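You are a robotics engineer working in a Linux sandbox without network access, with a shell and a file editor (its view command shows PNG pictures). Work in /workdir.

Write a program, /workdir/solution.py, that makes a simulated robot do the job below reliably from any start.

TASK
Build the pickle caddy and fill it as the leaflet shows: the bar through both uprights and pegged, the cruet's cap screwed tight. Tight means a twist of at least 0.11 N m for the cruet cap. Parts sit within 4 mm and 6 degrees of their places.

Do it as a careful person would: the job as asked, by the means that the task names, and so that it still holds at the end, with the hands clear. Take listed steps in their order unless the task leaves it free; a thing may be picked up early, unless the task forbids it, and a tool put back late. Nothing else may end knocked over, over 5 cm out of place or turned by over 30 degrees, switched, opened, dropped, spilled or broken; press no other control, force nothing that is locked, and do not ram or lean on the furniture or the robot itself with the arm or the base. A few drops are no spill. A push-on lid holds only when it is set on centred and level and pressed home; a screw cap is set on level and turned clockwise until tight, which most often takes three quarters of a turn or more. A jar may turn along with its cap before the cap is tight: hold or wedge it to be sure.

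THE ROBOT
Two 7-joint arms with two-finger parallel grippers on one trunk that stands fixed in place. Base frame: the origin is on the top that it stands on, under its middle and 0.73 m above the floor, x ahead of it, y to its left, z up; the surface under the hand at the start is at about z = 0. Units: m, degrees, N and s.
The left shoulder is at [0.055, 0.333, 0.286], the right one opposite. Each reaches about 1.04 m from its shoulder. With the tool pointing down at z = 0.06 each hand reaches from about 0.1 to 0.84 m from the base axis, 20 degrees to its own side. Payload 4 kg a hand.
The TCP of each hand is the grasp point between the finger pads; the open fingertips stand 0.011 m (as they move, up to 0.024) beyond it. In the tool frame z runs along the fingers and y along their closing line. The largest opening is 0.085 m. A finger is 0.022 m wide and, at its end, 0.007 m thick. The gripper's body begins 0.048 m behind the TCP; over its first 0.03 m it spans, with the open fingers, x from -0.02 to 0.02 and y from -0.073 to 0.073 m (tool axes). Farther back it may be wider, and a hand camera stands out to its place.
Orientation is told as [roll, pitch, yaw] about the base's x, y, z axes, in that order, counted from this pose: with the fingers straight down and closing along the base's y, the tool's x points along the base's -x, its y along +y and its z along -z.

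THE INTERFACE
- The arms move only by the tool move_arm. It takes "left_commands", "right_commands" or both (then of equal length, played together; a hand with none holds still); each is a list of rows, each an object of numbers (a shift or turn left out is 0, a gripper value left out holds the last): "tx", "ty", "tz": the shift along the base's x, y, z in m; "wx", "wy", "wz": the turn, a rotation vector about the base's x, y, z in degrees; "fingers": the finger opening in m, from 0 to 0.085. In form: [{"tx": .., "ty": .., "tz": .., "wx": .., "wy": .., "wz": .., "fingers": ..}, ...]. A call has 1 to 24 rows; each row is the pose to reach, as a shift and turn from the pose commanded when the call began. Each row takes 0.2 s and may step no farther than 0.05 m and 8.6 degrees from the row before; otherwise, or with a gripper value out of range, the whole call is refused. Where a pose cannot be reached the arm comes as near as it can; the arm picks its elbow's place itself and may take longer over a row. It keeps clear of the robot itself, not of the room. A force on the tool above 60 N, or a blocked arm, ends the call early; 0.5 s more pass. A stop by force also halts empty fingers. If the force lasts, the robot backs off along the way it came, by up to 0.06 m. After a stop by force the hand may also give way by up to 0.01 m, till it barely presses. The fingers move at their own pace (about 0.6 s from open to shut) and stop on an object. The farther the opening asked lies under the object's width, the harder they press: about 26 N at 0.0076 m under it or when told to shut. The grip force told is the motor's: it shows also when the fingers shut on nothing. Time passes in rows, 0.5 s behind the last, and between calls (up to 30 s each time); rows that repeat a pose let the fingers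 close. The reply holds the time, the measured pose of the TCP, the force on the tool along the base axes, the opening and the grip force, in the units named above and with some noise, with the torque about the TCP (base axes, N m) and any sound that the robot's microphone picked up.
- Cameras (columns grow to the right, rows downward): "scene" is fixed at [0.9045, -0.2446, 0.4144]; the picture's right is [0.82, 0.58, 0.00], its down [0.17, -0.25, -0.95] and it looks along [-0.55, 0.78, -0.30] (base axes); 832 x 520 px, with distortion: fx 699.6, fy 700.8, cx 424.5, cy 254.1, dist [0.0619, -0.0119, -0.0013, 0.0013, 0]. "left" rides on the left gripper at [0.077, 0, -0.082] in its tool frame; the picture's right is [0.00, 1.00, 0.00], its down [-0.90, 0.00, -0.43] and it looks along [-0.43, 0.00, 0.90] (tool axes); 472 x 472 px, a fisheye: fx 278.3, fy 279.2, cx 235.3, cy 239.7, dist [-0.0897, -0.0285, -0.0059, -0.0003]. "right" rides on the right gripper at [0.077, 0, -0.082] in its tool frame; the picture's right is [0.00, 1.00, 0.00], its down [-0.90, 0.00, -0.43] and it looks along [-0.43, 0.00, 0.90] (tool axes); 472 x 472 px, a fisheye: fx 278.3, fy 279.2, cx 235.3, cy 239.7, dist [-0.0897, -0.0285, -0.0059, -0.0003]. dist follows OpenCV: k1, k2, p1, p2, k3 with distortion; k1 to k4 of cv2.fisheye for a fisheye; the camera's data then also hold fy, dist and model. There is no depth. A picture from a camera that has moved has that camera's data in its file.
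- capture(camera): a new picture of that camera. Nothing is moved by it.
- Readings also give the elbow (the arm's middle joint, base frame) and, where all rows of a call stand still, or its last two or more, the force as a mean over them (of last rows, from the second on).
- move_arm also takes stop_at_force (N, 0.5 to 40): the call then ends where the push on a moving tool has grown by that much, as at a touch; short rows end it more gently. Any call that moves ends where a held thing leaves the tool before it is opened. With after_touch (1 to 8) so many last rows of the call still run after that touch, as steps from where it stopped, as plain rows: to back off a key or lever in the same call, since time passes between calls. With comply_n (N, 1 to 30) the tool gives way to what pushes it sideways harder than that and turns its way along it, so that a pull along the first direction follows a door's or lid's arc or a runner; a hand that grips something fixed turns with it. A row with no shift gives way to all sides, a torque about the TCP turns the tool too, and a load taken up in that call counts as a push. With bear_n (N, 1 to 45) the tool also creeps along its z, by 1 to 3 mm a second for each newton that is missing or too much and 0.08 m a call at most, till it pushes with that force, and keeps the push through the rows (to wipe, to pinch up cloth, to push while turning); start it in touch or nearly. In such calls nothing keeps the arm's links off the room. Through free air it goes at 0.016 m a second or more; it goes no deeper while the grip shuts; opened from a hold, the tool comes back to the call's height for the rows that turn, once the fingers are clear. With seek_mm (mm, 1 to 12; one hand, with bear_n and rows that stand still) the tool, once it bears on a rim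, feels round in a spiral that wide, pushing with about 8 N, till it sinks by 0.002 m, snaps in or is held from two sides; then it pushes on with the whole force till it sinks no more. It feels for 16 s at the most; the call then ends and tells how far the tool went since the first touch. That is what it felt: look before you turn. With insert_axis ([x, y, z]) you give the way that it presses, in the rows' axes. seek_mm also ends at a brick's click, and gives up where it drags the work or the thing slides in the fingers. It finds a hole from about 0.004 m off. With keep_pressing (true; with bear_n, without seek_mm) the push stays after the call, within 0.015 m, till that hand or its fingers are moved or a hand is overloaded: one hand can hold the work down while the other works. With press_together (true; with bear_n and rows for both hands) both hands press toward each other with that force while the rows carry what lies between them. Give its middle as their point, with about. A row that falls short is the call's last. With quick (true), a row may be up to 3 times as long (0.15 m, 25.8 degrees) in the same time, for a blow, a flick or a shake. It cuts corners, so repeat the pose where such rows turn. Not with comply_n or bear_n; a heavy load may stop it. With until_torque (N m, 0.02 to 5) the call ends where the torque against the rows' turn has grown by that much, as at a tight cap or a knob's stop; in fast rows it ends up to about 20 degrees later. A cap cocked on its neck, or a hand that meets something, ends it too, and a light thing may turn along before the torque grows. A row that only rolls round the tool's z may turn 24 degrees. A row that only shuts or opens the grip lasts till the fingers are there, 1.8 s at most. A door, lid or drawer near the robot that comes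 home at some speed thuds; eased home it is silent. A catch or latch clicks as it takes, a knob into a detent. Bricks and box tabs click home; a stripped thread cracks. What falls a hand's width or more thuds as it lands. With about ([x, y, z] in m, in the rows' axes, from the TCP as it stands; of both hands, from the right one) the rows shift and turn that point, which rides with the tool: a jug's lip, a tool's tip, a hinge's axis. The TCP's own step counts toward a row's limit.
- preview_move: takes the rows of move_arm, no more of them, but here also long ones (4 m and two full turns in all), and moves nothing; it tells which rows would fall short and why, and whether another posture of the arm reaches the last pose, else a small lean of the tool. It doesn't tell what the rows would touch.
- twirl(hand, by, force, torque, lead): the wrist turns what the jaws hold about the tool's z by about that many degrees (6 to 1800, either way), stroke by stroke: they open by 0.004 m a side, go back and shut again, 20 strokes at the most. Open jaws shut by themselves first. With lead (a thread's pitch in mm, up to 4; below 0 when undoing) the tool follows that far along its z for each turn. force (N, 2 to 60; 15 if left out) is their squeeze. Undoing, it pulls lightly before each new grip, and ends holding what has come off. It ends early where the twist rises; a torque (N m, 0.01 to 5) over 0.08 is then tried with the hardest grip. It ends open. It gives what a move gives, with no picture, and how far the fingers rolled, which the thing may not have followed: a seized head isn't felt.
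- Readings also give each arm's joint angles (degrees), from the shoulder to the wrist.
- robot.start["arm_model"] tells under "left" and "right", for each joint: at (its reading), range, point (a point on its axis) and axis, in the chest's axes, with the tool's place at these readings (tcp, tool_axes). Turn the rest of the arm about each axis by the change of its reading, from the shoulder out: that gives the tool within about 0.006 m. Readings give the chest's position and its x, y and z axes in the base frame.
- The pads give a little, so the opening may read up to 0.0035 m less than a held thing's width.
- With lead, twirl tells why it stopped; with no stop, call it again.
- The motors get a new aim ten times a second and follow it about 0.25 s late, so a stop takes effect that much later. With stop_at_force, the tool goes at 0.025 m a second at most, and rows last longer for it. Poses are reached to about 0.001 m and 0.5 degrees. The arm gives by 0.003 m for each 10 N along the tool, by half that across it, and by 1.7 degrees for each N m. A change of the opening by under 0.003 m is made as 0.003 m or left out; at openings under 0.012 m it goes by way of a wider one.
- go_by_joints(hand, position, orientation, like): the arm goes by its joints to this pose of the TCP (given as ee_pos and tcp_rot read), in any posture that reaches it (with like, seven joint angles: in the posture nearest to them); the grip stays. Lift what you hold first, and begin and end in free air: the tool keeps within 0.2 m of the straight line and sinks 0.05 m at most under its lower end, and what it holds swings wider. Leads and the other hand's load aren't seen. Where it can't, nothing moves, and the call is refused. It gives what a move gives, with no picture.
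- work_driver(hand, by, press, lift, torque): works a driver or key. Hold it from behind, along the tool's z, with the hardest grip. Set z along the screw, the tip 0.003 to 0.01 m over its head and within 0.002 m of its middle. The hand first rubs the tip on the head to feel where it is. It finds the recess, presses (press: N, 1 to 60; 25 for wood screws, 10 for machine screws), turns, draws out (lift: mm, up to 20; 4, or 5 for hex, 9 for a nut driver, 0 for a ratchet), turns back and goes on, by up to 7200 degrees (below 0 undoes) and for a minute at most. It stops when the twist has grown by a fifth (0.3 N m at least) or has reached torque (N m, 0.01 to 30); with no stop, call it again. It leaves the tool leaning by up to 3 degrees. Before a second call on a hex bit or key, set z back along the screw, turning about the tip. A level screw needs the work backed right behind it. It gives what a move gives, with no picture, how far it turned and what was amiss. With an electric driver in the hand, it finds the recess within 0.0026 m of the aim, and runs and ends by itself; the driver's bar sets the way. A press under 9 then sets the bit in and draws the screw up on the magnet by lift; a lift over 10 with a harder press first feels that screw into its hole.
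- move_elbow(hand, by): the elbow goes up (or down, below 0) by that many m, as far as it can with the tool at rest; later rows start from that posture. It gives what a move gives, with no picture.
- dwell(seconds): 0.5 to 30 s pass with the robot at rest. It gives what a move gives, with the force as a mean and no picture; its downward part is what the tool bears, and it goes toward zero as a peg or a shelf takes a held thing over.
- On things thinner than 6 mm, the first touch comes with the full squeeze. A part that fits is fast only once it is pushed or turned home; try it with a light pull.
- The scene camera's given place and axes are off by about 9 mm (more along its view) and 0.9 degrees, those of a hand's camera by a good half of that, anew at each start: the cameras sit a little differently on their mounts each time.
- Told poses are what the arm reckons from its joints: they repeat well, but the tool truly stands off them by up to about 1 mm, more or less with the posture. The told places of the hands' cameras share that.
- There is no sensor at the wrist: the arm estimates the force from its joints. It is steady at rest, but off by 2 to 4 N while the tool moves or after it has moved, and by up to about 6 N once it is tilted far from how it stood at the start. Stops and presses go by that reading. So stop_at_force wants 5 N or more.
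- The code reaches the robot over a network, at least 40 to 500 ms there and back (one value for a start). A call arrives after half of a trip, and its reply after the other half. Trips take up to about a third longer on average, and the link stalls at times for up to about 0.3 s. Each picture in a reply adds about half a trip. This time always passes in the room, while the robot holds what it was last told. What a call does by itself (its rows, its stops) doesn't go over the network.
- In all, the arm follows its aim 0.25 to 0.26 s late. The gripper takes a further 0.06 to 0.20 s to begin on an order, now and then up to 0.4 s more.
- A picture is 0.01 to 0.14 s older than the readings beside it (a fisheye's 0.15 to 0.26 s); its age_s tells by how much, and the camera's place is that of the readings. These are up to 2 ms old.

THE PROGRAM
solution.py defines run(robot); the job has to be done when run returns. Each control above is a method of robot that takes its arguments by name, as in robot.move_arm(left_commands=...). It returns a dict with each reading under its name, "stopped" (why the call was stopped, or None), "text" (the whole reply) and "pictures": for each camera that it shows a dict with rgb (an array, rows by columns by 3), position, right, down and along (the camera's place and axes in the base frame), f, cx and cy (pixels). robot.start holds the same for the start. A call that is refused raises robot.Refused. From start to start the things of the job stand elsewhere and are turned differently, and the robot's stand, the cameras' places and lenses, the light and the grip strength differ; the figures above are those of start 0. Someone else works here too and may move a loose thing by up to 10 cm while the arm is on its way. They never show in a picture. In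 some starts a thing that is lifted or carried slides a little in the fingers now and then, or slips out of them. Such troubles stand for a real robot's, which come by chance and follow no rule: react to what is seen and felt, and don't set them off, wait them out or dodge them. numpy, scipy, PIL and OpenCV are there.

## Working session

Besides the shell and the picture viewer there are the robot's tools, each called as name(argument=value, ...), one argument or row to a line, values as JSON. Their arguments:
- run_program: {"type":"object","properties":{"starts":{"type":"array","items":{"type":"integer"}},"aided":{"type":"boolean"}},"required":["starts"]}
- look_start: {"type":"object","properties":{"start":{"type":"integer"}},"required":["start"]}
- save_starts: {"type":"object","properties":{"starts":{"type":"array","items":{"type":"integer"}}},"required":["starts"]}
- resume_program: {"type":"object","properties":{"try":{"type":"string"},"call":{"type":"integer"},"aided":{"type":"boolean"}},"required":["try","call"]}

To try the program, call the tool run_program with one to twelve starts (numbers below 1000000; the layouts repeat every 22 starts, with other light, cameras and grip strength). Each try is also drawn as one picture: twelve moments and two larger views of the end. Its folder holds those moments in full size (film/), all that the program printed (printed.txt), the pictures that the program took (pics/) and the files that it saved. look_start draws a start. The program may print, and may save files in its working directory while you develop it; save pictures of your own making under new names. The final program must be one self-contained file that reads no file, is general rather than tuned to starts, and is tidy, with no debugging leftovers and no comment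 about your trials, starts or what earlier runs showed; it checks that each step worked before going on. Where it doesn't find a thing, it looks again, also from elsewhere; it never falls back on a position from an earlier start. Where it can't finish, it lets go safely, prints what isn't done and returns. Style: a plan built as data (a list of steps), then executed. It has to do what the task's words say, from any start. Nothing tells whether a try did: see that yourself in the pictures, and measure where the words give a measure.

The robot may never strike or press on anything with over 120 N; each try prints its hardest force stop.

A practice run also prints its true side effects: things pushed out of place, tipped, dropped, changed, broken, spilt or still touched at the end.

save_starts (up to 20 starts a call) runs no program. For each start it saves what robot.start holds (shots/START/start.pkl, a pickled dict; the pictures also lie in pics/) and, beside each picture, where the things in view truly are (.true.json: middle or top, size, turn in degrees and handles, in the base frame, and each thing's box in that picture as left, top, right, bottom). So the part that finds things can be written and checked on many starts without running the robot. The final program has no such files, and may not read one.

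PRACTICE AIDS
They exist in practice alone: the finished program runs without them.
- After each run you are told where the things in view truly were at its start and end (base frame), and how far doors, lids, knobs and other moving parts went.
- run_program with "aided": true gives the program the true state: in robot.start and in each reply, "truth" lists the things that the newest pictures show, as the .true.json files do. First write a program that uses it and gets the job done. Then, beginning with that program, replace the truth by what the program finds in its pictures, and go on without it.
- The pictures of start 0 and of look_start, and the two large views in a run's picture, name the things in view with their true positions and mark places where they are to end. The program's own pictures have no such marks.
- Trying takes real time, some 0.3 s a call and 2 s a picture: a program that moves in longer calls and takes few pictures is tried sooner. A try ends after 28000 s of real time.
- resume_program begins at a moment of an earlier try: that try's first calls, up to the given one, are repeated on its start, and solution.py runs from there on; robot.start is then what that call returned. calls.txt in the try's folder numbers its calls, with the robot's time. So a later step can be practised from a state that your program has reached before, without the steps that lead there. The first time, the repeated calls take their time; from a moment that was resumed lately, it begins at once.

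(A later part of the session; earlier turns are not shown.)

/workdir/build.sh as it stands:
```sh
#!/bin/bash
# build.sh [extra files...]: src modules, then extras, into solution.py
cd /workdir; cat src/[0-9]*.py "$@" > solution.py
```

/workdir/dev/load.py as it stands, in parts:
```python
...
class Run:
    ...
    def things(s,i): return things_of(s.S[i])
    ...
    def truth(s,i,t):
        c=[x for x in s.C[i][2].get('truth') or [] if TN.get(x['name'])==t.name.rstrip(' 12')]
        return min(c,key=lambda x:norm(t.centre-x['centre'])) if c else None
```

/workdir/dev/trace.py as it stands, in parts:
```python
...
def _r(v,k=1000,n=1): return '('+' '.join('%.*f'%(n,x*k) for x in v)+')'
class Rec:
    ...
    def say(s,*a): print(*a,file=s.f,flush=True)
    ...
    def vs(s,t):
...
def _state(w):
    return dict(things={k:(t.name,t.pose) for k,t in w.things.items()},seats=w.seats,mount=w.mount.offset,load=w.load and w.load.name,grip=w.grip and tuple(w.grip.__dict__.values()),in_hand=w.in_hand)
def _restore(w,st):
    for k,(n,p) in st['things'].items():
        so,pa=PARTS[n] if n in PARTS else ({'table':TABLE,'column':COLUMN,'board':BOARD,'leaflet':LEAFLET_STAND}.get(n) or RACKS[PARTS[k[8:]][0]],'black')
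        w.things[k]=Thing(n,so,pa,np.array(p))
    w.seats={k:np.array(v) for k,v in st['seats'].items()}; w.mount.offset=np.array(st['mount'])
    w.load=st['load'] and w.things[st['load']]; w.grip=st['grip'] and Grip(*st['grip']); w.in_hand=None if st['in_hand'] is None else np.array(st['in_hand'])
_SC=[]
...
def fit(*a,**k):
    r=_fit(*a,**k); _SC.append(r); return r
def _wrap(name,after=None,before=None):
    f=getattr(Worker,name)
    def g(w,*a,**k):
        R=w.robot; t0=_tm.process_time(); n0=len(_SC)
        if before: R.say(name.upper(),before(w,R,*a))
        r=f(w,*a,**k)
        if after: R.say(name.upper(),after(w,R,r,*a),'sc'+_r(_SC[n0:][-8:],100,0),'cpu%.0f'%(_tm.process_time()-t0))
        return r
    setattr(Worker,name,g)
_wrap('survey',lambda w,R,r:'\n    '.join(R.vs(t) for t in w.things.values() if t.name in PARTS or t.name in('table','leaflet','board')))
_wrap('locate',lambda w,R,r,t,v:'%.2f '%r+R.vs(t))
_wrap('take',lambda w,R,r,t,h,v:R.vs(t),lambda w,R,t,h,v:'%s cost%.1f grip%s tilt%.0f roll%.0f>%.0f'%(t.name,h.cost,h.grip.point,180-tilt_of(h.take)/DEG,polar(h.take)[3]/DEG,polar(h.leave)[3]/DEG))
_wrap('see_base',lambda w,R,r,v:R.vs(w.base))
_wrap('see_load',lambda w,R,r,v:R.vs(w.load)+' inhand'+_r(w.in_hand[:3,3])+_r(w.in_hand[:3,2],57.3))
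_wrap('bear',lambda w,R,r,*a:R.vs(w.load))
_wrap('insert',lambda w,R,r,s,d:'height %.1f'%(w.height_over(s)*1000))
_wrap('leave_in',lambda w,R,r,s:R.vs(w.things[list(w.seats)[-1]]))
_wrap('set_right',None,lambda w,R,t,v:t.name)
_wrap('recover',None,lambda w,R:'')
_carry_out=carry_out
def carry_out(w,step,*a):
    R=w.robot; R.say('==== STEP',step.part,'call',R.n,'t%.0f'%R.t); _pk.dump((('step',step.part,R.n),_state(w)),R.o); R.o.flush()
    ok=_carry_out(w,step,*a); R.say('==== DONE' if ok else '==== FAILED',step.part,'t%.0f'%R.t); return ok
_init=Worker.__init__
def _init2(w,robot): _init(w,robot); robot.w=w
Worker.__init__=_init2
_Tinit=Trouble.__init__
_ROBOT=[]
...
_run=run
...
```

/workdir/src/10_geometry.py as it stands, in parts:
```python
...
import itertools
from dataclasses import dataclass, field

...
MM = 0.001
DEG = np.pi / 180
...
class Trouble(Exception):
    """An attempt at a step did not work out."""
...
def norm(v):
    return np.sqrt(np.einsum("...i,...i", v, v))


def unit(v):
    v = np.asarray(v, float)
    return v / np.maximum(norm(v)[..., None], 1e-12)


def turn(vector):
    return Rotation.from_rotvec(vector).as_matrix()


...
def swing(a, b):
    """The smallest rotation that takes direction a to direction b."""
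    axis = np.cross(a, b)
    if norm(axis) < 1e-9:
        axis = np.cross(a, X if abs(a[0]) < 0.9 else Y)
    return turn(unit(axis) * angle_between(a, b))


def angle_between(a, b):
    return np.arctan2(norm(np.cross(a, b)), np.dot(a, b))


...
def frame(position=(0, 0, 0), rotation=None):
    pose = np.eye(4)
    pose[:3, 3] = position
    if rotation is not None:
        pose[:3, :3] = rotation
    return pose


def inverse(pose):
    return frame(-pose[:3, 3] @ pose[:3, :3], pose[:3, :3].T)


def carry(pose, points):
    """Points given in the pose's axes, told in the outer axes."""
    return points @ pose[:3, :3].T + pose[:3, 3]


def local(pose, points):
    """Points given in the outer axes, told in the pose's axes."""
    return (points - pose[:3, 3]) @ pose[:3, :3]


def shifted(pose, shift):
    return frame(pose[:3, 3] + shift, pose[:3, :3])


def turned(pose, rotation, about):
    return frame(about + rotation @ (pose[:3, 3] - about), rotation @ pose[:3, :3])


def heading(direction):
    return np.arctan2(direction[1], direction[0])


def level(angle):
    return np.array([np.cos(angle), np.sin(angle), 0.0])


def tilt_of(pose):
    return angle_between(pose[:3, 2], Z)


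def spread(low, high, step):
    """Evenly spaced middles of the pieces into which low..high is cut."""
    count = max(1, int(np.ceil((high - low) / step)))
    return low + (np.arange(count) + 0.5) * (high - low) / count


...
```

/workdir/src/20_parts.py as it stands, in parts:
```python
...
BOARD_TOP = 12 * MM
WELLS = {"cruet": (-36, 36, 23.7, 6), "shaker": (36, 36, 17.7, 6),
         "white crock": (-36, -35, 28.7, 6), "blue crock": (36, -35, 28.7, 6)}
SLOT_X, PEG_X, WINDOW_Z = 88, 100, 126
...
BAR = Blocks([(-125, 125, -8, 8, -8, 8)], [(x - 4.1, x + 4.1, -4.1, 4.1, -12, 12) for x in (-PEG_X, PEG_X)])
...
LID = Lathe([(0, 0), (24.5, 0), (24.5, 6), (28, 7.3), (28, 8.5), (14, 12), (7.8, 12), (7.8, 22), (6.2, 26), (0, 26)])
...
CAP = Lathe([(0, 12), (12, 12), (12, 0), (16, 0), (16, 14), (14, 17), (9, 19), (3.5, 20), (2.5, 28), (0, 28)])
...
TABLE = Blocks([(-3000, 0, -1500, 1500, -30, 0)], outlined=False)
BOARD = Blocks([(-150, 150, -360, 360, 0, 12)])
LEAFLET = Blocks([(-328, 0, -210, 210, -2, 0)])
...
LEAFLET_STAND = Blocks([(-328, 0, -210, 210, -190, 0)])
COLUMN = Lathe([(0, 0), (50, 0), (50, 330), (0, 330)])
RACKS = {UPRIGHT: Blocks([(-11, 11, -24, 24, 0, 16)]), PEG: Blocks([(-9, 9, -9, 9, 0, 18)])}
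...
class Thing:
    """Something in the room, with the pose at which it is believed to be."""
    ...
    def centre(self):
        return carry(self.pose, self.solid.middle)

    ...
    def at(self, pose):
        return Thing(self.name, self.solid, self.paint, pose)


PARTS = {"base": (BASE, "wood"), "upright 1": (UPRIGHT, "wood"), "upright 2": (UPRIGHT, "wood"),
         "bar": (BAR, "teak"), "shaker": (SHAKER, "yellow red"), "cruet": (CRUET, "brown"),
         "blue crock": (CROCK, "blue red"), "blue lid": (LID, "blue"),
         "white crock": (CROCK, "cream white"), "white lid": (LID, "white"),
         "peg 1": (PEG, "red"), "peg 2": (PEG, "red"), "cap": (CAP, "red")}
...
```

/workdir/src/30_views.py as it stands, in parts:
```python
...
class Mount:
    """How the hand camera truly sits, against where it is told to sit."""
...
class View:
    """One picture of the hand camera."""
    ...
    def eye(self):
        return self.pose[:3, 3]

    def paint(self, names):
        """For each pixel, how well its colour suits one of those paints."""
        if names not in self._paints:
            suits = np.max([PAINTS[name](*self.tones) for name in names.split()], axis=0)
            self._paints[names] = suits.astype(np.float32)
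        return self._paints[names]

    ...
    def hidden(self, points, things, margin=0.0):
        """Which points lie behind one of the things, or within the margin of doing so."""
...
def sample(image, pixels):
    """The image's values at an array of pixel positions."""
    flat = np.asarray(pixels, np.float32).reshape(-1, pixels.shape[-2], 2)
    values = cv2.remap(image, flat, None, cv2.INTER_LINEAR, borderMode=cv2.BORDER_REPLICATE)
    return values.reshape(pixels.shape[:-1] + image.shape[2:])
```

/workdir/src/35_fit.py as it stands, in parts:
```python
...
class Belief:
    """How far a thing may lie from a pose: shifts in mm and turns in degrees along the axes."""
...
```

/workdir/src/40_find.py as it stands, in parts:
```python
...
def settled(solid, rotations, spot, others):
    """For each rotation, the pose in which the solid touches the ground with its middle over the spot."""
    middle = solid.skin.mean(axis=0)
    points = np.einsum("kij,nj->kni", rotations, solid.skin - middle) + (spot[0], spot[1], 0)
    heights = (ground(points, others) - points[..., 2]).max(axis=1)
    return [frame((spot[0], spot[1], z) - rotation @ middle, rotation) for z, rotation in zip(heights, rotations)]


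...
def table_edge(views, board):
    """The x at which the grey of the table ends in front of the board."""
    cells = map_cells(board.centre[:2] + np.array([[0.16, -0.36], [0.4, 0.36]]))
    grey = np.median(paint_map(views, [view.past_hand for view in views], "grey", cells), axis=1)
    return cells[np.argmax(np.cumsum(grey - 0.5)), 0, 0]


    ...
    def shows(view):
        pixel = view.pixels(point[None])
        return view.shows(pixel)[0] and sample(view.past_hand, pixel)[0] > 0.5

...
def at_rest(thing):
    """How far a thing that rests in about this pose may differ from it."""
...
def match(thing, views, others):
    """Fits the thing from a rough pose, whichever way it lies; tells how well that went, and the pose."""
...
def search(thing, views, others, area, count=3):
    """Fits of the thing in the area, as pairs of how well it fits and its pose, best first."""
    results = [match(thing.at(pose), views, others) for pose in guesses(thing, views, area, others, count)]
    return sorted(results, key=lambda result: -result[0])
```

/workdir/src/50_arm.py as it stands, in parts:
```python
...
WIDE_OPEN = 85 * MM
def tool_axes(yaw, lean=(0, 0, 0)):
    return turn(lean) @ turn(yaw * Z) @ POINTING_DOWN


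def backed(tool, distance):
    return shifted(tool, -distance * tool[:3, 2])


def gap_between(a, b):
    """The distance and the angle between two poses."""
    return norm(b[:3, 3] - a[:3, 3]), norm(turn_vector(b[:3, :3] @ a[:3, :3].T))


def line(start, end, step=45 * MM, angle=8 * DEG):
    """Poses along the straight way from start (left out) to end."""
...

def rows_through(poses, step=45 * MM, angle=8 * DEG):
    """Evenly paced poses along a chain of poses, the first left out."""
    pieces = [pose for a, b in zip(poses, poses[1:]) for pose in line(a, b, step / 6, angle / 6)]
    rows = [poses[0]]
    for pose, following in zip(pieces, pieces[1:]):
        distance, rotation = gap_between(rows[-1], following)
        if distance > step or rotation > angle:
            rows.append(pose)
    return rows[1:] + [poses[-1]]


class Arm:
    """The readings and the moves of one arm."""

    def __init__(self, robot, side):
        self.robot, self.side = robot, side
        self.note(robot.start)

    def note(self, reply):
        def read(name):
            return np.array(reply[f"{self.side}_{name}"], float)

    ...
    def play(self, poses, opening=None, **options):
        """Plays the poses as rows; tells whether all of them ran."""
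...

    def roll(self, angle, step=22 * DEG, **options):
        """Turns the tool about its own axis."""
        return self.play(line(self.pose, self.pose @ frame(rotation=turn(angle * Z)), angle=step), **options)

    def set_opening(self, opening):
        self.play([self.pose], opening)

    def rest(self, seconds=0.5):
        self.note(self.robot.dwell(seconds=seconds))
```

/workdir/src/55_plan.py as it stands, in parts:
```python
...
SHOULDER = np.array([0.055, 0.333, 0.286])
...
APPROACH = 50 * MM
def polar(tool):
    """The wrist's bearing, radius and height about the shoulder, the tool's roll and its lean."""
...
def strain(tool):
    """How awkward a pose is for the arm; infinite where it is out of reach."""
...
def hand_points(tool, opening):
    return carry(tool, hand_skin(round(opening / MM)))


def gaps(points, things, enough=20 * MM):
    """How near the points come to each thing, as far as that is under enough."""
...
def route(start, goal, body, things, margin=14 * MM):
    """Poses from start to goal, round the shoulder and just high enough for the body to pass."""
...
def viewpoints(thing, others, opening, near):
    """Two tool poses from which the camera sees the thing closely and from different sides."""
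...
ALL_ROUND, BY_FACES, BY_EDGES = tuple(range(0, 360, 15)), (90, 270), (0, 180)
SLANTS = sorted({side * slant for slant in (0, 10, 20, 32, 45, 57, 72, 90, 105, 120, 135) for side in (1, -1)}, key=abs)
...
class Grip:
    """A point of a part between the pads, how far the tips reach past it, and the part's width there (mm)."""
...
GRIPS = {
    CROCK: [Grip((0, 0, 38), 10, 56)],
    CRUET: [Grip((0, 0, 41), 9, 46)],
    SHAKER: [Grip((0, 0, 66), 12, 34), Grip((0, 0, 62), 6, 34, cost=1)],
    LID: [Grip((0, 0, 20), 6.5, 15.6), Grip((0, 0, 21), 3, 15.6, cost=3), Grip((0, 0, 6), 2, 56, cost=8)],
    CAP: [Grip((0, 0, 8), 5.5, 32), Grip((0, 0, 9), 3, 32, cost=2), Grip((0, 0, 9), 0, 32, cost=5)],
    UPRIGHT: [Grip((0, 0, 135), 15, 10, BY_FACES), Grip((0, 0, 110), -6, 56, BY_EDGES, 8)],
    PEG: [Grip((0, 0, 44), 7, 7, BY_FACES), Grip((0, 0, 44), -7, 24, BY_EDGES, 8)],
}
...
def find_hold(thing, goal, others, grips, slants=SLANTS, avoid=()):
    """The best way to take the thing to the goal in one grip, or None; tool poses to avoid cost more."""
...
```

```bash
cd /workdir && python3 - <<'E'
p='src/50_arm.py'; s=open(p).read()
a=s.index('def rows_through'); b=s.index('class Arm')
s=s[:a]+'''def rows_through(poses, step=45 * MM, angle=8 * DEG):
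    """Evenly paced poses along a chain of poses, the first left out; they halt at its sharp corners."""
    rows, passed = [poses[0]], []
    for pose in (pose for a, b in zip(poses, poses[1:]) for pose in line(a, b, step / 6, angle / 6)):
        distance, rotation = gap_between(rows[-1], pose)
        chord = unit(pose[:3, 3] - rows[-1][:3, 3])
        cut = max((norm(np.cross(chord, other[:3, 3] - rows[-1][:3, 3])) for other in passed), default=0)
        if distance > step or rotation > angle or cut > 3 * MM:
            rows.append(passed[-1])
            passed = []
        passed.append(pose)
    rows.append(poses[-1])
    paced = []
    for before, row, after in zip(rows, rows[1:], rows[2:]):
        arriving, leaving = row[:3, 3] - before[:3, 3], after[:3, 3] - row[:3, 3]
        sharp = norm(arriving) > 15 * MM and angle_between(arriving, leaving) > 40 * DEG
        paced += [row, row] if sharp else [row]
    return paced + line(rows[-2], rows[-1], 0.4 * step)


'''+s[b:]
a=s.index('    def roll('); b=s.index('    def set_opening')
s=s[:a]+s[b:]
open(p,'w').write(s)

p='src/55_plan.py'; s=open(p).read()
s=s.replace("UPRIGHT: [Grip((0, 0, 135), 15, 10, BY_FACES), Grip((0, 0, 110), -6, 56, BY_EDGES, 8)],","UPRIGHT: [Grip((0, 0, 125), 20, 56, BY_EDGES), Grip((0, 0, 110), 0, 56, BY_EDGES, 3),\n              Grip((0, 0, 110), -6, 56, BY_EDGES, 5), Grip((0, 0, 123), 19, 10, BY_FACES, 6)],")
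s=s.replace("PEG: [Grip((0, 0, 44), 7, 7, BY_FACES),","PEG: [Grip((0, 0, 44), 5.5, 7, BY_FACES),")
open(p,'w').write(s)

p='src/40_find.py'; s=open(p).read()
s+='''

def missing(thing, view, others):
    """Whether the view shows none of the thing's paint where the thing should be in plain sight."""
    points = carry(thing.pose, thing.solid.skin[::max(1, len(thing.solid.skin) // 60)])
    points = points[view.shows(view.pixels(points)) & (norm(points - view.eye) < 0.45)]
    pixels = view.pixels(points[~view.hidden(points, view.hand + others, 3 * MM)])
    return len(pixels) > 35 and sample(view.paint(thing.paint), pixels).mean() < 0.1


'''
open(p,'w').write(s)
E
cat > src/60_work.py <<'E'


# ---------------------------------------------------------------- looking, taking and leaving

WORK_AREA = np.array([[0.03, 0.06], [0.68, 1.24]])
RIGHT_HAND_PARKED = frame((0.40, -0.22, 0.33), tool_axes(0))
SURVEY = [frame((x, y, z), tool_axes(yaw * DEG, lean * DEG * X)) for x, y, z, yaw, lean in (
    (0.30, 0.85, 0.28, -10, 0), (0.33, 0.62, 0.28, -20, 0), (0.33, 0.40, 0.28, -90, 0), (0.34, 0.22, 0.28, -110, 0),
    (0.37, 0.40, 0.28, -180, 0), (0.36, 0.64, 0.28, -180, 0), (0.34, 0.86, 0.28, -180, 0), (0.28, 0.95, 0.26, -260, 15))]
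SEARCH_ORDER = ("upright 1", "upright 2", "bar", "shaker", "cruet", "blue lid", "blue crock", "white crock",
                "white lid", "cap", "peg 1", "peg 2")
GLIMPSED, SEEN = 0.2, 0.36
TOUCH = 7


def aligned(thing, target):
    """The target pose, spun as far as the thing's symmetry allows toward how it is turned now."""
    if thing.solid.round:
        return frame(target[:3, 3], swing(thing.pose[:3, 2], target[:3, 2]) @ thing.pose[:3, :3])
    return min((target @ frame(rotation=turn(spin * Z)) for spin in (0, np.pi)),
               key=lambda pose: gap_between(pose, thing.pose)[1])


class Worker:
    """The left arm with its camera, and what it knows of the room."""

    def __init__(self, robot):
        self.robot, self.arm, self.mount = robot, Arm(robot, "left"), Mount()
        self.things = {"table": Thing("table", TABLE, pose=frame(2 * X)),
                       "column": Thing("column", COLUMN, pose=frame(SHOULDER * (1, 1, 0)))}
        self.seats, self.strays = {}, set()
        self.load = self.grip = self.in_hand = self.taken_from = None
        self.failed_takes = []

    @property
    def base(self):
        return self.things["base"]

    def others(self, thing):
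        return [other for other in self.things.values() if other is not thing]

    def note_seat(self, thing):
        """Remembers where the thing sits on the base, so that it moves along with the base."""
        self.seats[thing.name] = inverse(self.base.pose) @ thing.pose

    # ---- moving

    def follow(self):
        """Keeps the load's pose up with the hand, and notices when it has slipped out."""
        if self.load is None:
            return
        self.load.pose = self.arm.pose @ self.in_hand
        if self.arm.opening < (self.grip.width - 5) * MM:
            name, self.load = self.load.name, None
            raise Trouble(f"the {name} slipped out of the fingers")

    def move(self, goal, step=45 * MM, **options):
        """Goes straight to the goal; tells whether nothing stopped the hand."""
        finished = self.arm.move(goal, step, **options)
        self.follow()
        return finished

    def travel(self, goal, opening=None):
        """Goes to the goal over whatever is in the way."""
        for _ in range(2):
            body = [hand_points(frame(), width) for width in {self.arm.opening, opening or self.arm.opening}]
            if self.load:
                body.append(carry(self.in_hand, self.load.solid.skin))
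            self.arm.play(rows_through(route(self.arm.pose, goal, np.vstack(body), self.others(self.load))), opening)
            self.follow()
            distance, angle = gap_between(self.arm.pose, goal)
            if distance < 4 * MM and angle < 3 * DEG:
                return
            if norm(self.arm.force) > 12:
                break
        raise Trouble("the hand did not get to its goal")

    # ---- looking

    def look(self):
        """Takes a picture, and notes which loose parts it does not show where they were."""
        self.arm.rest()
        self.follow()
        picture = self.robot.capture(camera="left")["pictures"]["left"]
        view = View(picture, self.arm.pose, self.arm.opening, self.mount)
        loose = [thing for thing in self.others(self.load) if thing.name in SEARCH_ORDER and thing.name not in self.seats]
        self.strays.update(thing.name for thing in loose if missing(thing, view, self.others(thing)))
        return view

    def look_from(self, tools):
        views = []
        for tool in tools:
            self.travel(tool)
            views.append(self.look())
        return views

    def look_at(self, thing):
        return self.look_from(viewpoints(thing, self.others(thing), self.arm.opening, self.arm.pose))

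    def area(self, around=None, reach=140 * MM):
        """The part of the table that is worth searching, all of it or about a point."""
        area = np.minimum(WORK_AREA, (self.things["table"].pose[0, 3], np.inf))
        return area if around is None else np.clip(around[:2] + [[-reach], [reach]], *area)

    def find(self, thing, views, area, enough, count=3):
        """Searches the area for the thing and keeps its pose if it fits well enough."""
        results = search(thing, views, self.others(thing), area, count)
        if not results or results[0][0] < enough:
            return False
        thing.pose = results[0][1]
        self.things[thing.name] = thing
        return True

    def survey(self):
        """Looks over the table, learns how the camera sits, and finds the board and the parts."""
        Arm(self.robot, "right").move(RIGHT_HAND_PARKED)
        self.arm.set_opening(WIDE_OPEN)
        views = self.look_from(SURVEY)
        board, base = Thing("board", BOARD, "black"), Thing("base", *PARTS["base"])
        if not all(self.find(thing, views, self.area(), 0.05, 1) for thing in (board, base)):
            raise Trouble("the board and the base are not to be seen")
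        over_base = [tool_axes(heading(base.centre - SHOULDER) - np.pi + roll * DEG) for roll in (-110, -5, 100)]
        close = self.look_from(frame(base.centre - 0.05 * axes[:, 0] + 0.22 * Z, axes) for axes in over_base)
        fit(base, close, at_rest(base), (), (14, 10, 7, 5, 3, 2, 2), self.mount)
        base.pose = match(base, close, [board])[1]
        views += close
        board.pose = match(board, views, [base])[1]
        self.things["table"].pose = frame(table_edge(views, board) * X)
        behind_board = np.array([[board.centre[0] - 0.27, 0.2], [board.centre[0] - 0.155, 1.1]])
        for _, pose in search(Thing("leaflet", LEAFLET, "white"), views, [], behind_board, 1):
            self.things["leaflet"] = Thing("leaflet", LEAFLET_STAND, pose=pose)
        for name in SEARCH_ORDER:
            thing = Thing(name, *PARTS[name])
            if self.find(thing, views, self.area(), GLIMPSED) and thing.solid in RACKS and tilt_of(thing.pose) < 10 * DEG:
                place = frame((*thing.pose[:2, 3], BOARD_TOP), turn(heading(thing.pose[:3, 0]) * Z))
                self.things[f"rack of {name}"] = Thing("rack", RACKS[thing.solid], pose=place)
        fit(base, views, at_rest(base), self.others(base), (4, 3, 2, 2), self.mount)

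    def locate(self, thing, views):
        """Fits the thing in close views: where it was believed to be, or else nearby."""
        others, loose = self.others(thing), thing.at(thing.pose)
        score, pose = match(thing, views, others)
        loose_score = fit(loose, views, Belief(thing.pose, (4, 4, 4), (6, 6, 6)), others)
        differs = abs(loose.centre[2] - thing.at(pose).centre[2]) > 3 * MM or angle_between(loose.pose[:3, 2], pose[:3, 2]) > 4 * DEG
        if differs and loose_score > score + 0.15:
            score, pose = loose_score, loose.pose
        if score < 0.55:
            score, pose = max([(score, pose)] + search(thing, views, others, self.area(thing.centre), 2),
                              key=lambda result: result[0])
        if score >= GLIMPSED:
            thing.pose = pose
        return score

    def inspect(self, name):
        """Finds a part from close by, if need be after a search of the whole table; gives the views."""
        thing = self.things.get(name) or Thing(name, *PARTS[name])
        for attempt in range(4):
            if thing.pose is None or attempt == 2:
                self.travel(SURVEY[0], WIDE_OPEN)
                if not self.find(thing, self.look_from(SURVEY), self.area(), GLIMPSED, 5):
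                    break
            believed, views = thing.centre, self.look_at(thing)
            if views and self.locate(thing, views) >= SEEN and norm(thing.centre - believed) < 40 * MM:
                self.strays.discard(name)
                return views
        raise Trouble(f"the {name} is not to be seen")

    def find_strays(self):
        """Looks for the parts that have left their places, so that the hand keeps clear of them."""
        for name in sorted(self.strays - set(self.seats)):
            thing = self.things[name]
            views = self.look_at(thing)
            if views:
                self.locate(thing, views)
        self.strays.clear()

    def see_base(self, views):
        """Fits the base anew, and with it all that has been put into it."""
        base = self.base
        before, others = base.pose, self.others(base)
        if fit(base, views, at_rest(base), others, (7, 4, 2.5, 2)) < 0.45:
            base.pose = before
            if not self.find(base, views, self.area(base.centre, 250 * MM), 0.45, 1):
                raise Trouble("the base is not to be seen")
        for name, seat in self.seats.items():
            self.things[name].pose = base.pose @ seat

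    def see_load(self, view):
        """Fits the load in the fingers, where it may have slid or swung a little."""
        load, tool, others = self.load, view.tool, self.others(self.load)
        pinch = carry(load.pose, np.multiply(self.grip.point, MM))

        def trial(slide, swung, leeway):
            pose = shifted(turned(load.pose, turn(swung * DEG * tool[:3, 1]), pinch), -slide * MM * Z)
            thing, belief = load.at(pose), Belief(pose, (3, 1, leeway), (0.03, leeway, 0.1), tool[:3, :3])
            return fit(thing, [view], belief, others, (5, 3, 2, 2)), thing.pose

        score, pose = trial(0, 0, 0.03)
        slid = [trial(0, 0, 3)]
        if score < 0.6:
            slid += [trial(slide, swung, 3) for slide in (0, 4, 8) for swung in (-10, -3, 3, 10)]
        best_score, best_pose = max(slid, key=lambda result: result[0])
        load.pose = best_pose if best_score > score + 0.08 else pose
        self.in_hand = inverse(tool) @ load.pose

    def see_both(self):
        view = self.look()
        self.see_base([view])
        self.see_load(view)
        return view

    # ---- taking and leaving

    def take(self, thing, hold, views):
        """Grips the thing as the hold says, after a last look from just above it."""
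        on_thing, others, seen = inverse(thing.pose) @ hold.take, self.others(thing), thing.at(thing.pose)
        self.failed_takes.append(hold.take)
        self.travel(backed(hold.take, APPROACH), hold.grip.opening)
        view = self.look()
        if fit(seen, [view], at_rest(thing), others) < 0.25 or norm(seen.centre - thing.centre) > 3 * MM:
            self.failed_takes.pop()
            raise Trouble(f"the {thing.name} is no longer where it was")
        fit(thing, views + [view], at_rest(thing), others, (3, 2, 2))
        goal = thing.pose @ on_thing
        self.move(backed(goal, 0.8 * APPROACH))
        if not self.move(goal, 5 * MM, stop_at_force=TOUCH + 1) and gap_between(self.arm.pose, goal)[0] > 3 * MM:
            raise Trouble(f"the hand met something on its way to the {thing.name}")
        self.close_on(thing, hold.grip)
        self.failed_takes.pop()

    def close_on(self, thing, grip):
        self.arm.set_opening((grip.width - 8) * MM)
        if not -4.5 < self.arm.opening / MM - grip.width < 2.5:
            self.arm.set_opening(grip.opening)
            raise Trouble(f"the fingers did not close on the {thing.name} as they should")
        self.load, self.grip, self.taken_from = thing, grip, thing.pose
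        self.in_hand = inverse(self.arm.pose) @ thing.pose
        self.seats.pop(thing.name, None)

    def pick_up(self, thing, hold, views):
        """Takes the thing and draws it gently up and out of what it stands in."""
        self.take(thing, hold, views)
        self.move(shifted(self.arm.pose, 24 * MM * Z), 6 * MM)

    def tool_for(self, target):
        """The tool's pose that has the load at the target."""
        return aligned(self.load, target) @ inverse(self.in_hand)

    def let_go(self, retreat=APPROACH):
        self.load = None
        self.arm.set_opening((self.grip.width + 9) * MM)
        goal = backed(self.arm.pose, retreat)
        if retreat and not self.move(goal, 15 * MM):
            self.move(goal, 15 * MM)

    def free_spots(self, thing):
        """Spots on the board with room to set the thing down, the handiest first."""
        board, offers = self.things["board"], []
        others = [other for other in self.others(thing) if other.solid not in (BOARD, TABLE)]
        for x, y in itertools.product(spread(-0.12, 0.11, 20 * MM), spread(-0.33, 0.33, 20 * MM)):
            spot = carry(board.pose, np.array([x, y, BOARD_TOP]))
            room = gaps(spot + np.outer((15, 50, 100), Z) * MM, others, 0.1).min() - thing.solid.high[:2].max()
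            cost = strain(frame(spot + 50 * MM * Z, tool_axes(heading(spot - SHOULDER) - np.pi)))
            if room > 15 * MM and cost < np.inf:
                offers.append((2 * cost - 30 * min(room, 60 * MM) + 2 * norm(spot - thing.centre), spot))
        spots = []
        for _, spot in sorted(offers, key=lambda offer: offer[0]):
            if len(spots) < 5 and all(norm(spot - other) > 70 * MM for other in spots):
                spots.append(spot)
        return spots

    def better_rests(self, thing):
        """Poses on the board from which the thing is easier to take, the best kind first."""
        solid, spots = thing.solid, self.free_spots(thing)
        if solid.round:
            leaning = [turn(25 * DEG * level(way)) for way in spread(0, 2 * np.pi, 90 * DEG)]
            lying = [swing(Z, level(way * DEG)) for way in (-135, -90, 180, -45, 135, 0)]
            kinds = [[np.eye(3)], leaning, lying] if solid in (LID, CAP) else [[np.eye(3)], lying]
        else:
            kinds = [[turn(yaw * Z) @ thing.pose[:3, :3] for yaw in np.radians([90, -90, 180, 45, -45])]]
        for rotations, spot in itertools.product(kinds, spots):
            yield from settled(solid, np.array(rotations), spot, [self.things["board"]])

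    def put_down(self, goal):
        """Lowers the load from just above the goal till it touches, and leaves it there."""
        self.see_load(self.look())
        self.move(shifted(self.tool_for(goal), 20 * MM * Z), 10 * MM)
        self.move(shifted(self.tool_for(goal), -6 * MM * Z), 2 * MM, stop_at_force=TOUCH)
        self.let_go()

    def set_right(self, thing, views):
        """Takes a thing that lies awkwardly and sets it down where it is easier to take."""
        for goal in self.better_rests(thing):
            hold = find_hold(thing, goal, self.others(thing), GRIPS[thing.solid], avoid=self.failed_takes)
            if hold:
                self.pick_up(thing, hold, views)
                self.travel(shifted(hold.leave, 25 * MM * Z))
                self.put_down(goal)
                return
        raise Trouble(f"the {thing.name} cannot be reached")

    def fetch(self, name, goal, above):
        """Brings the part to that height above the goal."""
        for _ in range(4):
            views = self.inspect(name)
            thing, hold = self.things[name], None
            grips, others = GRIPS[thing.solid], self.others(thing)
            if not thing.solid.round:
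                hold = find_hold(thing, goal, others, grips, avoid=self.failed_takes)
            elif tilt_of(thing.pose) < 2 * DEG:
                hold = find_hold(thing, goal, others, grips[:1], SLANTS[:1 if thing.solid is CAP else 5], self.failed_takes)
            if hold:
                self.pick_up(thing, hold, views)
                self.travel(shifted(hold.leave, above * Z))
                return
            self.set_right(thing, views)
        raise Trouble(f"the {name} could not be set right")

    def press(self, force, poses):
        """Plays the poses while the tool bears down with that force."""
        self.arm.play(poses, bear_n=force, insert_axis=[0.0, 0.0, -1.0])
        self.follow()

    def ease_off(self):
        """Takes the push off the tool."""
        self.move(shifted(self.arm.pose, 0.3 * MM * max(self.arm.force[2], 0) * Z))

    def recover(self):
        """Puts back whatever the hand still holds, and lifts the hand clear."""
        if self.load:
            self.move(shifted(self.arm.pose, 25 * MM * Z), 8 * MM)
            self.travel(shifted(self.taken_from @ inverse(self.in_hand), 25 * MM * Z))
            self.put_down(self.taken_from)
        else:
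            self.move(backed(self.arm.pose, 30 * MM), 15 * MM)
E
cat > src/70_steps.py <<'E'


# ---------------------------------------------------------------- putting a part into its seat

HOVER = 8 * MM
NUDGES = np.array([(0, 0), (0, 0), (1.7, 0), (-1.7, 0), (0, 1.7), (0, -1.7), (3.4, 0), (-3.4, 0)]) * MM


@dataclass
class Step:
    """What is done with a part: its place (mm) on another part, how deep (mm) that lies, and the push home (N)."""
    action: callable
    part: str
    on: str
    place: tuple
    depth: float = 0.0
    push: float = 0.0

    def seat(self, worker):
        return worker.things[self.on].pose @ frame(np.multiply(self.place, MM))


def see_bar(worker, views):
    """Fits the bar, which lies loose in the windows; tells how well that went."""
    bar = worker.things["bar"]
    score = fit(bar, views, Belief(bar.pose, (3, 1, 0.01), (0.01, 0.01, 0.3), bar.pose[:3, :3]), worker.others(bar), (5, 3, 2, 2))
    worker.note_seat(bar)
    return score


def aim(worker, step):
    """After a fresh look: the tool's pose that has the load in its seat."""
    view = worker.see_both()
    if step.on == "bar":
        see_bar(worker, [view])
    return worker.tool_for(step.seat(worker))


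def insert(worker, step):
    """Lowers the load into its seat; where it lands on the rim, it tries again a little to the side."""
    depth = step.depth * MM
    for ahead, aside in NUDGES:
        goal = aim(worker, step)
        if gap_between(worker.arm.pose, shifted(goal, (depth + HOVER) * Z))[0] > 6 * MM:
            worker.travel(shifted(goal, (depth + HOVER) * Z))
            goal = aim(worker, step)
        goal = shifted(goal, ahead * np.cross(Z, goal[:3, 1]) + aside * goal[:3, 1])
        worker.move(shifted(goal, (depth + 3 * MM) * Z))
        worker.move(shifted(goal, -2 * MM * Z), 2 * MM, stop_at_force=TOUCH)
        if depth / 2 < worker.arm.pose[2, 3] - goal[2, 3] < depth - 3 * MM:
            worker.move(shifted(goal, -2 * MM * Z), 2 * MM, stop_at_force=TOUCH)
        if worker.arm.pose[2, 3] - goal[2, 3] < depth / 2:
            return
        worker.move(shifted(goal, (depth + HOVER) * Z), 10 * MM)
    raise Trouble(f"the {step.part} did not go into its seat")


def check_seat(worker, step, view):
    """Makes sure that the view shows the part in its seat."""
    thing = worker.things[step.part]
    worker.see_base([view])
    seated = aligned(thing, step.seat(worker))
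    thing.pose = seated
    score = fit(thing, [view], Belief(seated, (0.5, 0.5, 0.5), (0.5, 0.5, 0.5)), worker.others(thing))
    distance, angle = gap_between(thing.pose, seated)
    if score < 0.25 or distance > 3 * MM or angle > 5 * DEG:
        raise Trouble(f"the {thing.name} does not sit in its seat")
    thing.pose = seated
    worker.note_seat(thing)


def put_in(worker, step):
    worker.fetch(step.part, step.seat(worker), step.depth * MM + HOVER)
    insert(worker, step)
    worker.press(step.push, [worker.arm.pose] * 4)
    worker.ease_off()
    worker.let_go()
    check_seat(worker, step, worker.look())


# ---------------------------------------------------------------- screwing the cap on

THREAD_LENGTH, THREAD_PITCH = 6.5, 3.0
CAP_GRIP = Grip((0, 0, 9), 5, 32)
TIGHT = 0.15
WEDGE = 2 * DEG


def free_stroke(worker, cap_pose):
    """The tool's pose on the cap from which it can turn farthest clockwise, and how far."""
    others = [thing for thing in worker.things.values() if thing.name not in ("cap", "cruet")]
    step, tools = 5, [frame(cap_pose[:3, 3]) @ CAP_GRIP.tool(-spin, 0) for spin in range(0, 360, 5)]
    costs = np.array([strain(tool) if gaps(hand_points(tool, 42 * MM), others).min() > 3 * MM else np.inf for tool in tools])
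    offers = [(np.roll(costs, -first)[:count + 1].max() - count / 2, first, count)
              for first in range(len(tools)) for count in range(6, 19)]
    cost, first, count = min(offers)
    if cost == np.inf:
        raise Trouble("there is no room to turn the cap")
    return tools[first], count * step * DEG


def turn_cap(worker, angle, push, pieces):
    """Turns the held cap clockwise while bearing on it; gives the mean twist that it met."""
    arm, twists = worker.arm, []
    lowest = arm.pose[2, 3] - 6 * MM
    worker.move(shifted(arm.pose, -0.3 * MM * push * Z))
    for _ in range(pieces):
        worker.press(push, line(arm.pose, arm.pose @ frame(rotation=turn(angle / pieces * Z))))
        twists.append(arm.torque[2])
        if arm.pose[2, 3] < lowest:
            break
    worker.ease_off()
    return np.mean(twists) - 0.1 / len(twists)


def screw_on(worker, step):
    """Sets the cap on and turns it stroke by stroke.

    Bearing down keeps the cruet from turning along, and leaning wedges it in its well for the last strokes.
    """
    def cap_after(turns):
        return shifted(step.seat(worker), max(THREAD_LENGTH - THREAD_PITCH * turns, 0) * MM * Z)

    if step.part not in worker.seats:
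        set_on = replace(step, place=np.add(step.place, (0, 0, THREAD_LENGTH)))
        worker.fetch(step.part, set_on.seat(worker), step.depth * MM + HOVER)
        insert(worker, set_on)
        worker.press(TOUCH, [worker.arm.pose] * 3)
        worker.ease_off()
        worker.let_go(0)
    cap, turns = worker.things[step.part], 0.0
    start, angle = free_stroke(worker, cap_after(2))
    while turns < 5:
        cap.pose = cap_after(turns)
        worker.note_seat(cap)
        grasp = frame(carry(cap.pose, CAP_GRIP.tool(0, 0)[:3, 3]), start[:3, :3])
        if turns:
            worker.move(grasp)
        else:
            worker.move(backed(worker.arm.pose, 35 * MM))
            worker.travel(backed(grasp, 35 * MM), 42 * MM)
        worker.see_base([worker.look()])
        worker.move(frame(carry(cap.pose, CAP_GRIP.tool(0, 0)[:3, 3]), start[:3, :3]), 10 * MM)
        worker.close_on(cap, CAP_GRIP)
        last = turns * THREAD_PITCH > THREAD_LENGTH - 0.7
        if last:
            worker.move(turned(worker.arm.pose, turn(WEDGE * Y), worker.things[step.on].pose[:3, 3] + 12 * MM * Z))
        twist = turn_cap(worker, angle, step.push if last else 9, 8 if last else 1)
        worker.let_go(0)
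        turns += angle / (2 * np.pi)
        if last and twist >= TIGHT:
            worker.move(backed(worker.arm.pose, APPROACH), 15 * MM)
            return check_seat(worker, step, worker.look())
    worker.note_seat(cap)
    raise Trouble("the cap does not come tight")


# ---------------------------------------------------------------- threading the bar

BAR_END, OUTER_FACE, INNER_FACE = 125 * MM, 93 * MM, 83 * MM
BALANCED = BAR_END - SLOT_X * MM
BAR_GRIP = Grip((-24, 0, 0), 5, 16, (0,))
HALF_TURN = frame(rotation=turn(np.pi * Z))
WINDOW_NUDGES = np.array([(0, 0), (0, 1.5), (0, -1.5), (1.5, 0), (-1.5, 0), (0, 3), (0, -3), (1.5, 1.5), (-1.5, -1.5),
                          (-1.5, 1.5), (1.5, -1.5), (0, 4.5), (0, -4.5)]) * MM


def window_line(worker, direction):
    """The pose midway between the two windows whose x runs through them, about in that direction."""
    middle = worker.base.pose @ frame((6 + WINDOW_Z) * MM * Z)
    return middle if middle[:3, 0] @ direction > 0 else middle @ HALF_TURN


def bar_with_tip_at(worker, direction, tip):
    return window_line(worker, direction) @ frame((tip - BAR_END) * X)


def tip_place(worker, direction):
    """How far along the line of the windows the bar's leading end is."""
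    return local(window_line(worker, direction), worker.things["bar"].centre)[0] + BAR_END


def enter_window(worker, direction, face):
    """Pushes the bar's tip into the window in that face; where it butts, it tries again a little off."""
    for aside, up in WINDOW_NUDGES:
        worker.see_both()
        pivot = window_line(worker, direction) @ frame((face - 2 * SLOT_X * MM) * X)
        nudge = swing(pivot[:3, 0], pivot[:3, :3] @ (2 * SLOT_X * MM, aside, up))
        before, near, within = (worker.tool_for(turned(bar_with_tip_at(worker, direction, face + depth * MM), nudge, pivot[:3, 3]))
                                for depth in (-6, -3, 11))
        worker.move(before, 10 * MM)
        worker.move(near)
        worker.move(within, 2 * MM, stop_at_force=6)
        worker.see_base([worker.look()])
        if tip_place(worker, direction) > face + 6 * MM:
            return True
        worker.move(shifted(worker.arm.pose, -8 * MM * pivot[:3, 0]), 4 * MM)
    return False


def slide_bar(worker, direction, tip):
    """Slides the bar along the windows till its tip is there."""
    for _ in range(3):
        goal = worker.tool_for(bar_with_tip_at(worker, direction, tip))
        worker.move(goal, 5 * MM, stop_at_force=9)
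        worker.see_base([worker.look()])
        if abs(tip_place(worker, direction) - tip) < 1.2 * MM:
            return


def rest_bar(worker):
    """Leaves the bar lying on the sills."""
    bar = worker.load
    worker.move(shifted(worker.arm.pose, -MM * Z))
    worker.note_seat(bar)
    worker.let_go()


def start_bar(worker):
    """Takes the bar from the table and pushes it through the first window till it balances there."""
    views = worker.inspect("bar")
    bar, offers = worker.things["bar"], []
    others = worker.others(bar)
    for lying, direction in itertools.product((bar.pose, bar.pose @ HALF_TURN), np.outer((1, -1), worker.base.pose[:3, 0])):
        entry = bar_with_tip_at(worker, direction, -OUTER_FACE - 8 * MM)
        room = gaps(carry(entry @ frame(-10 * MM * X), BAR.skin), others).min()
        hold = room > 8 * MM and find_hold(bar.at(lying), entry, others, [BAR_GRIP], SLANTS[:7], worker.failed_takes)
        if hold and strain(shifted(hold.leave, 135 * MM * direction)) < np.inf:
            offers.append((hold.cost, hold, lying, direction))
    if not offers:
        raise Trouble("there is no way to bring the bar to a window")
    _, hold, bar.pose, direction = min(offers, key=lambda offer: offer[0])
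    worker.pick_up(bar, hold, views)
    worker.travel(hold.leave)
    if not enter_window(worker, direction, -OUTER_FACE):
        raise Trouble("the bar does not go into the first window")
    slide_bar(worker, direction, BALANCED)
    rest_bar(worker)


def find_resting_bar(worker):
    """Fits the bar where it was left in the windows, level or tipped either way; gives the views."""
    bar = worker.things["bar"]
    views = worker.look_at(bar)
    worker.see_base(views)
    trials = [bar.at(turned(bar.pose, turn(pitch * DEG * bar.pose[:3, 1]), bar.centre)) for pitch in (0, -5, 5, -11, 11)]
    scores = [fit(trial, views, Belief(trial.pose, (3, 1, 1), (0.01, 3, 3), trial.pose[:3, :3]), worker.others(bar))
              for trial in trials]
    if max(scores) < SEEN:
        del worker.seats["bar"]
        raise Trouble("the bar is no longer in the window")
    bar.pose = trials[np.argmax(scores)].pose
    worker.note_seat(bar)
    return views


def centre_bar(worker, views):
    """Takes the bar between the uprights and slides it on through the second window to the middle."""
    bar = worker.things["bar"]
    direction = worker.base.centre - bar.centre
    direction, goal = window_line(worker, direction)[:3, 0], aligned(bar, window_line(worker, direction))
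    along = local(bar.pose, (bar.centre + goal[:3, 3]) / 2)[0] / MM
    grips = [Grip((along, 0, 0), 5, 16, (0,)), Grip((-along, 0, 0), 5, 16, (180,))]
    hold = find_hold(bar, goal, worker.others(bar), grips, SLANTS[:5], worker.failed_takes)
    if not hold:
        raise Trouble("the bar cannot be reached between the uprights")
    worker.take(bar, hold, views)
    through = tip_place(worker, direction) > OUTER_FACE
    if not through:
        worker.move(worker.tool_for(bar_with_tip_at(worker, direction, tip_place(worker, direction))), 3 * MM)
        slide_bar(worker, direction, INNER_FACE - 8 * MM)
        through = enter_window(worker, direction, INNER_FACE)
    slide_bar(worker, direction, BAR_END if through else BALANCED)
    rest_bar(worker)


def thread_bar(worker, step):
    if step.part not in worker.seats:
        start_bar(worker)
    for _ in range(4):
        views = find_resting_bar(worker)
        if norm(worker.things[step.part].centre - step.seat(worker)[:3, 3]) < 2 * MM:
            return
        centre_bar(worker, views)
    raise Trouble("the bar does not come to the middle")


# ---------------------------------------------------------------- the job, in the leaflet's order

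PLAN = [
    Step(put_in, "upright 1", "base", (-SLOT_X, 0, 6), depth=18, push=14),
    Step(put_in, "upright 2", "base", (SLOT_X, 0, 6), depth=18, push=14),
    Step(put_in, "white crock", "base", (*WELLS["white crock"][:2], 6), depth=18, push=10),
    Step(put_in, "blue crock", "base", (*WELLS["blue crock"][:2], 6), depth=18, push=10),
    Step(put_in, "white lid", "white crock", (0, 0, 46), depth=6, push=30),
    Step(put_in, "blue lid", "blue crock", (0, 0, 46), depth=6, push=30),
    Step(put_in, "cruet", "base", (*WELLS["cruet"][:2], 6), depth=18, push=10),
    Step(screw_on, "cap", "cruet", (0, 0, 62), depth=5.5, push=15),
    Step(put_in, "shaker", "base", (*WELLS["shaker"][:2], 6), depth=18, push=10),
    Step(thread_bar, "bar", "base", (0, 0, 131)),
    Step(put_in, "peg 1", "bar", (-PEG_X, 0, -14), depth=22, push=10),
    Step(put_in, "peg 2", "bar", (PEG_X, 0, -14), depth=22, push=10),
]


def carry_out(worker, step, tries=4):
    """Does one step, starting it afresh after a trouble; tells whether it is done."""
    worker.failed_takes.clear()
    for _ in range(tries):
        try:
            worker.find_strays()
            step.action(worker, step)
            return True
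        except Trouble as trouble:
            print(f"{step.part}: {trouble}")
            worker.recover()
    return False


def run(robot):
    worker = Worker(robot)
    worker.survey()
    for step in PLAN:
        if not carry_out(worker, step):
            break
E
sed -i 's/from dataclasses import dataclass, field/from dataclasses import dataclass, field, replace/' src/10_geometry.py
python3 - <<'E'
p='/workdir/dev/trace.py'; s=open(p).read()
a=s.index("def _wrap("); b=s.index("_carry_out=carry_out")
s=s[:a]+'''def _wrap(name,after=None,before=None):
    meth=hasattr(Worker,name); f=getattr(Worker,name) if meth else globals()[name]
    def g(w,*a,**k):
        R=w.robot; t0=_tm.process_time(); n0=len(_SC)
        if before: R.say(name.upper(),before(w,R,*a))
        r=f(w,*a,**k)
        if after: R.say(name.upper(),after(w,R,r,*a),'sc'+_r(_SC[n0:][-6:],100,0),'cpu%.0f'%(_tm.process_time()-t0))
        return r
    if meth: setattr(Worker,name,g)
    else: globals()[name]=g
_wrap('survey',lambda w,R,r:'\\n    '.join(R.vs(t) for t in w.things.values() if t.name in PARTS or t.name in('table','leaflet','board')))
_wrap('locate',lambda w,R,r,t,v:'%.2f '%r+R.vs(t))
_wrap('take',lambda w,R,r,t,h,v:R.vs(t),lambda w,R,t,h,v:'%s cost%.1f grip%s tilt%.0f roll%.0f>%.0f'%(t.name,h.cost,np.round(h.grip.point).tolist(),180-tilt_of(h.take)/DEG,polar(h.take)[3]/DEG,polar(h.leave)[3]/DEG))
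_wrap('see_base',lambda w,R,r,v:R.vs(w.base))
_wrap('see_load',lambda w,R,r,v:R.vs(w.load)+' inhand'+_r(w.in_hand[:3,3])+_r(w.in_hand[:3,2],57.3))
_wrap('see_bar',lambda w,R,r,v:R.vs(w.things['bar'])+' seat'+_r(w.seats['bar'][:3,3]))
_wrap('find_resting_bar',lambda w,R,r:R.vs(w.things['bar'])+' seat'+_r(w.seats['bar'][:3,3]))
_wrap('insert',lambda w,R,r,s:'height %.1f'%((w.load.pose[2,3]-s.seat(w)[2,3])*1000))
_wrap('check_seat',lambda w,R,r,s,v:R.vs(w.things[s.part]))
_wrap('turn_cap',lambda w,R,r,a,*b:'twist %.3f angle %.0f '%(r,a/DEG)+str([(x['yaw'],x['centre'][2],x['tilt']) for x in R.truth if x['name'] in('cruet cap','soy cruet')]))
_wrap('enter_window',lambda w,R,r,d,f:'%s tip %.1f'%(r,tip_place(w,d)*1000))
_wrap('slide_bar',lambda w,R,r,d,f:'tip %.1f '%(tip_place(w,d)*1000)+R.vs(w.load))
_wrap('set_right',None,lambda w,R,t,v:t.name)
_wrap('recover',None,lambda w,R:'')
_wrap('find_strays',None,lambda w,R:str(w.strays))
'''+s[b:]
s=s.replace("load=w.load and w.load.name,","taken_from=w.taken_from,load=w.load and w.load.name,").replace("    w.load=st['load']","    w.taken_from=st.get('taken_from')\n    w.load=st['load']")
open(p,'w').write(s)
E
cat > /tmp/d.py <<'E'
exec(open('/workdir/dev/load.py').read())
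t0=time.time(); n=0
for run in ('017_start20','017_start12','017_start8'):
    R=Run(run)
    for i in R.caps[11:45]:
        v=R.view(i); T=R.things(i); S=R.S[i]; n+=1
        for k,t in T.items():
            if k in SEARCH_ORDER and k not in S['seats'] and k!=S['load']:
                if missing(t,v,[o for o in T.values() if o is not t]):
                    x=R.truth(i,t); print(run,i,k,None if x is None else np.round((t.centre-x['centre'])*1000))
print((time.time()-t0)/n)
E
python3 /tmp/d.py
```

```text
017_start20 159 white lid [49. 31. -2.]
0.049993285945817534
```

```bash
cd /workdir && cat > dev/mkres.py <<'E'
"""mkres.py RUN STEPNAME [laststep] [extra.py]: builds solution.py that goes on from that step of that run; prints the call number"""
import sys,pickle,glob,subprocess,numpy as np
def states(run):
    f=open(glob.glob(f'/workdir/runs/{run}*/states.pkl')[0],'rb'); out={}
    while True:
        try: k,v=pickle.load(f); out[k]=v
        except EOFError: return out
def plain(x):
    if isinstance(x,np.ndarray): return np.round(x,7).tolist()
    if isinstance(x,dict): return {k:plain(v) for k,v in x.items()}
    if isinstance(x,(tuple,list)): return tuple(plain(v) for v in x)
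    if isinstance(x,np.generic): return x.item()
    return x
run,name=sys.argv[1:3]; last=sys.argv[3] if len(sys.argv)>3 else 'peg 2'
S=states(run); k=[k for k in S if isinstance(k,tuple) and k[1]==name][0]
open('/workdir/dev/_res.py','w').write(f'''
_ST={plain(S[k])!r}
def _main(robot):
    if robot.start['t']<1: return _run(robot)
    w=Worker(robot); _restore(w,_ST)
    if '_exp' in globals(): return _exp(w,robot)
    for step in PLAN:
        if step.part not in w.seats or step.part=={name!r}:
            if not carry_out(w,step): break
        if step.part=={last!r}: break
''')
subprocess.run(['/workdir/build.sh','dev/trace.py','dev/_res.py']+sys.argv[4:]); print('call',k[2])
E
python3 dev/mkres.py 017_start20 end && python3 -c "exec(open('solution.py').read())" && tail -3 runs/017_start20/calls.txt | cut -c1-150
```

```text
call 289
287 462.5 s move_arm
288 463.6 s dwell
289 463.8 s capture
```

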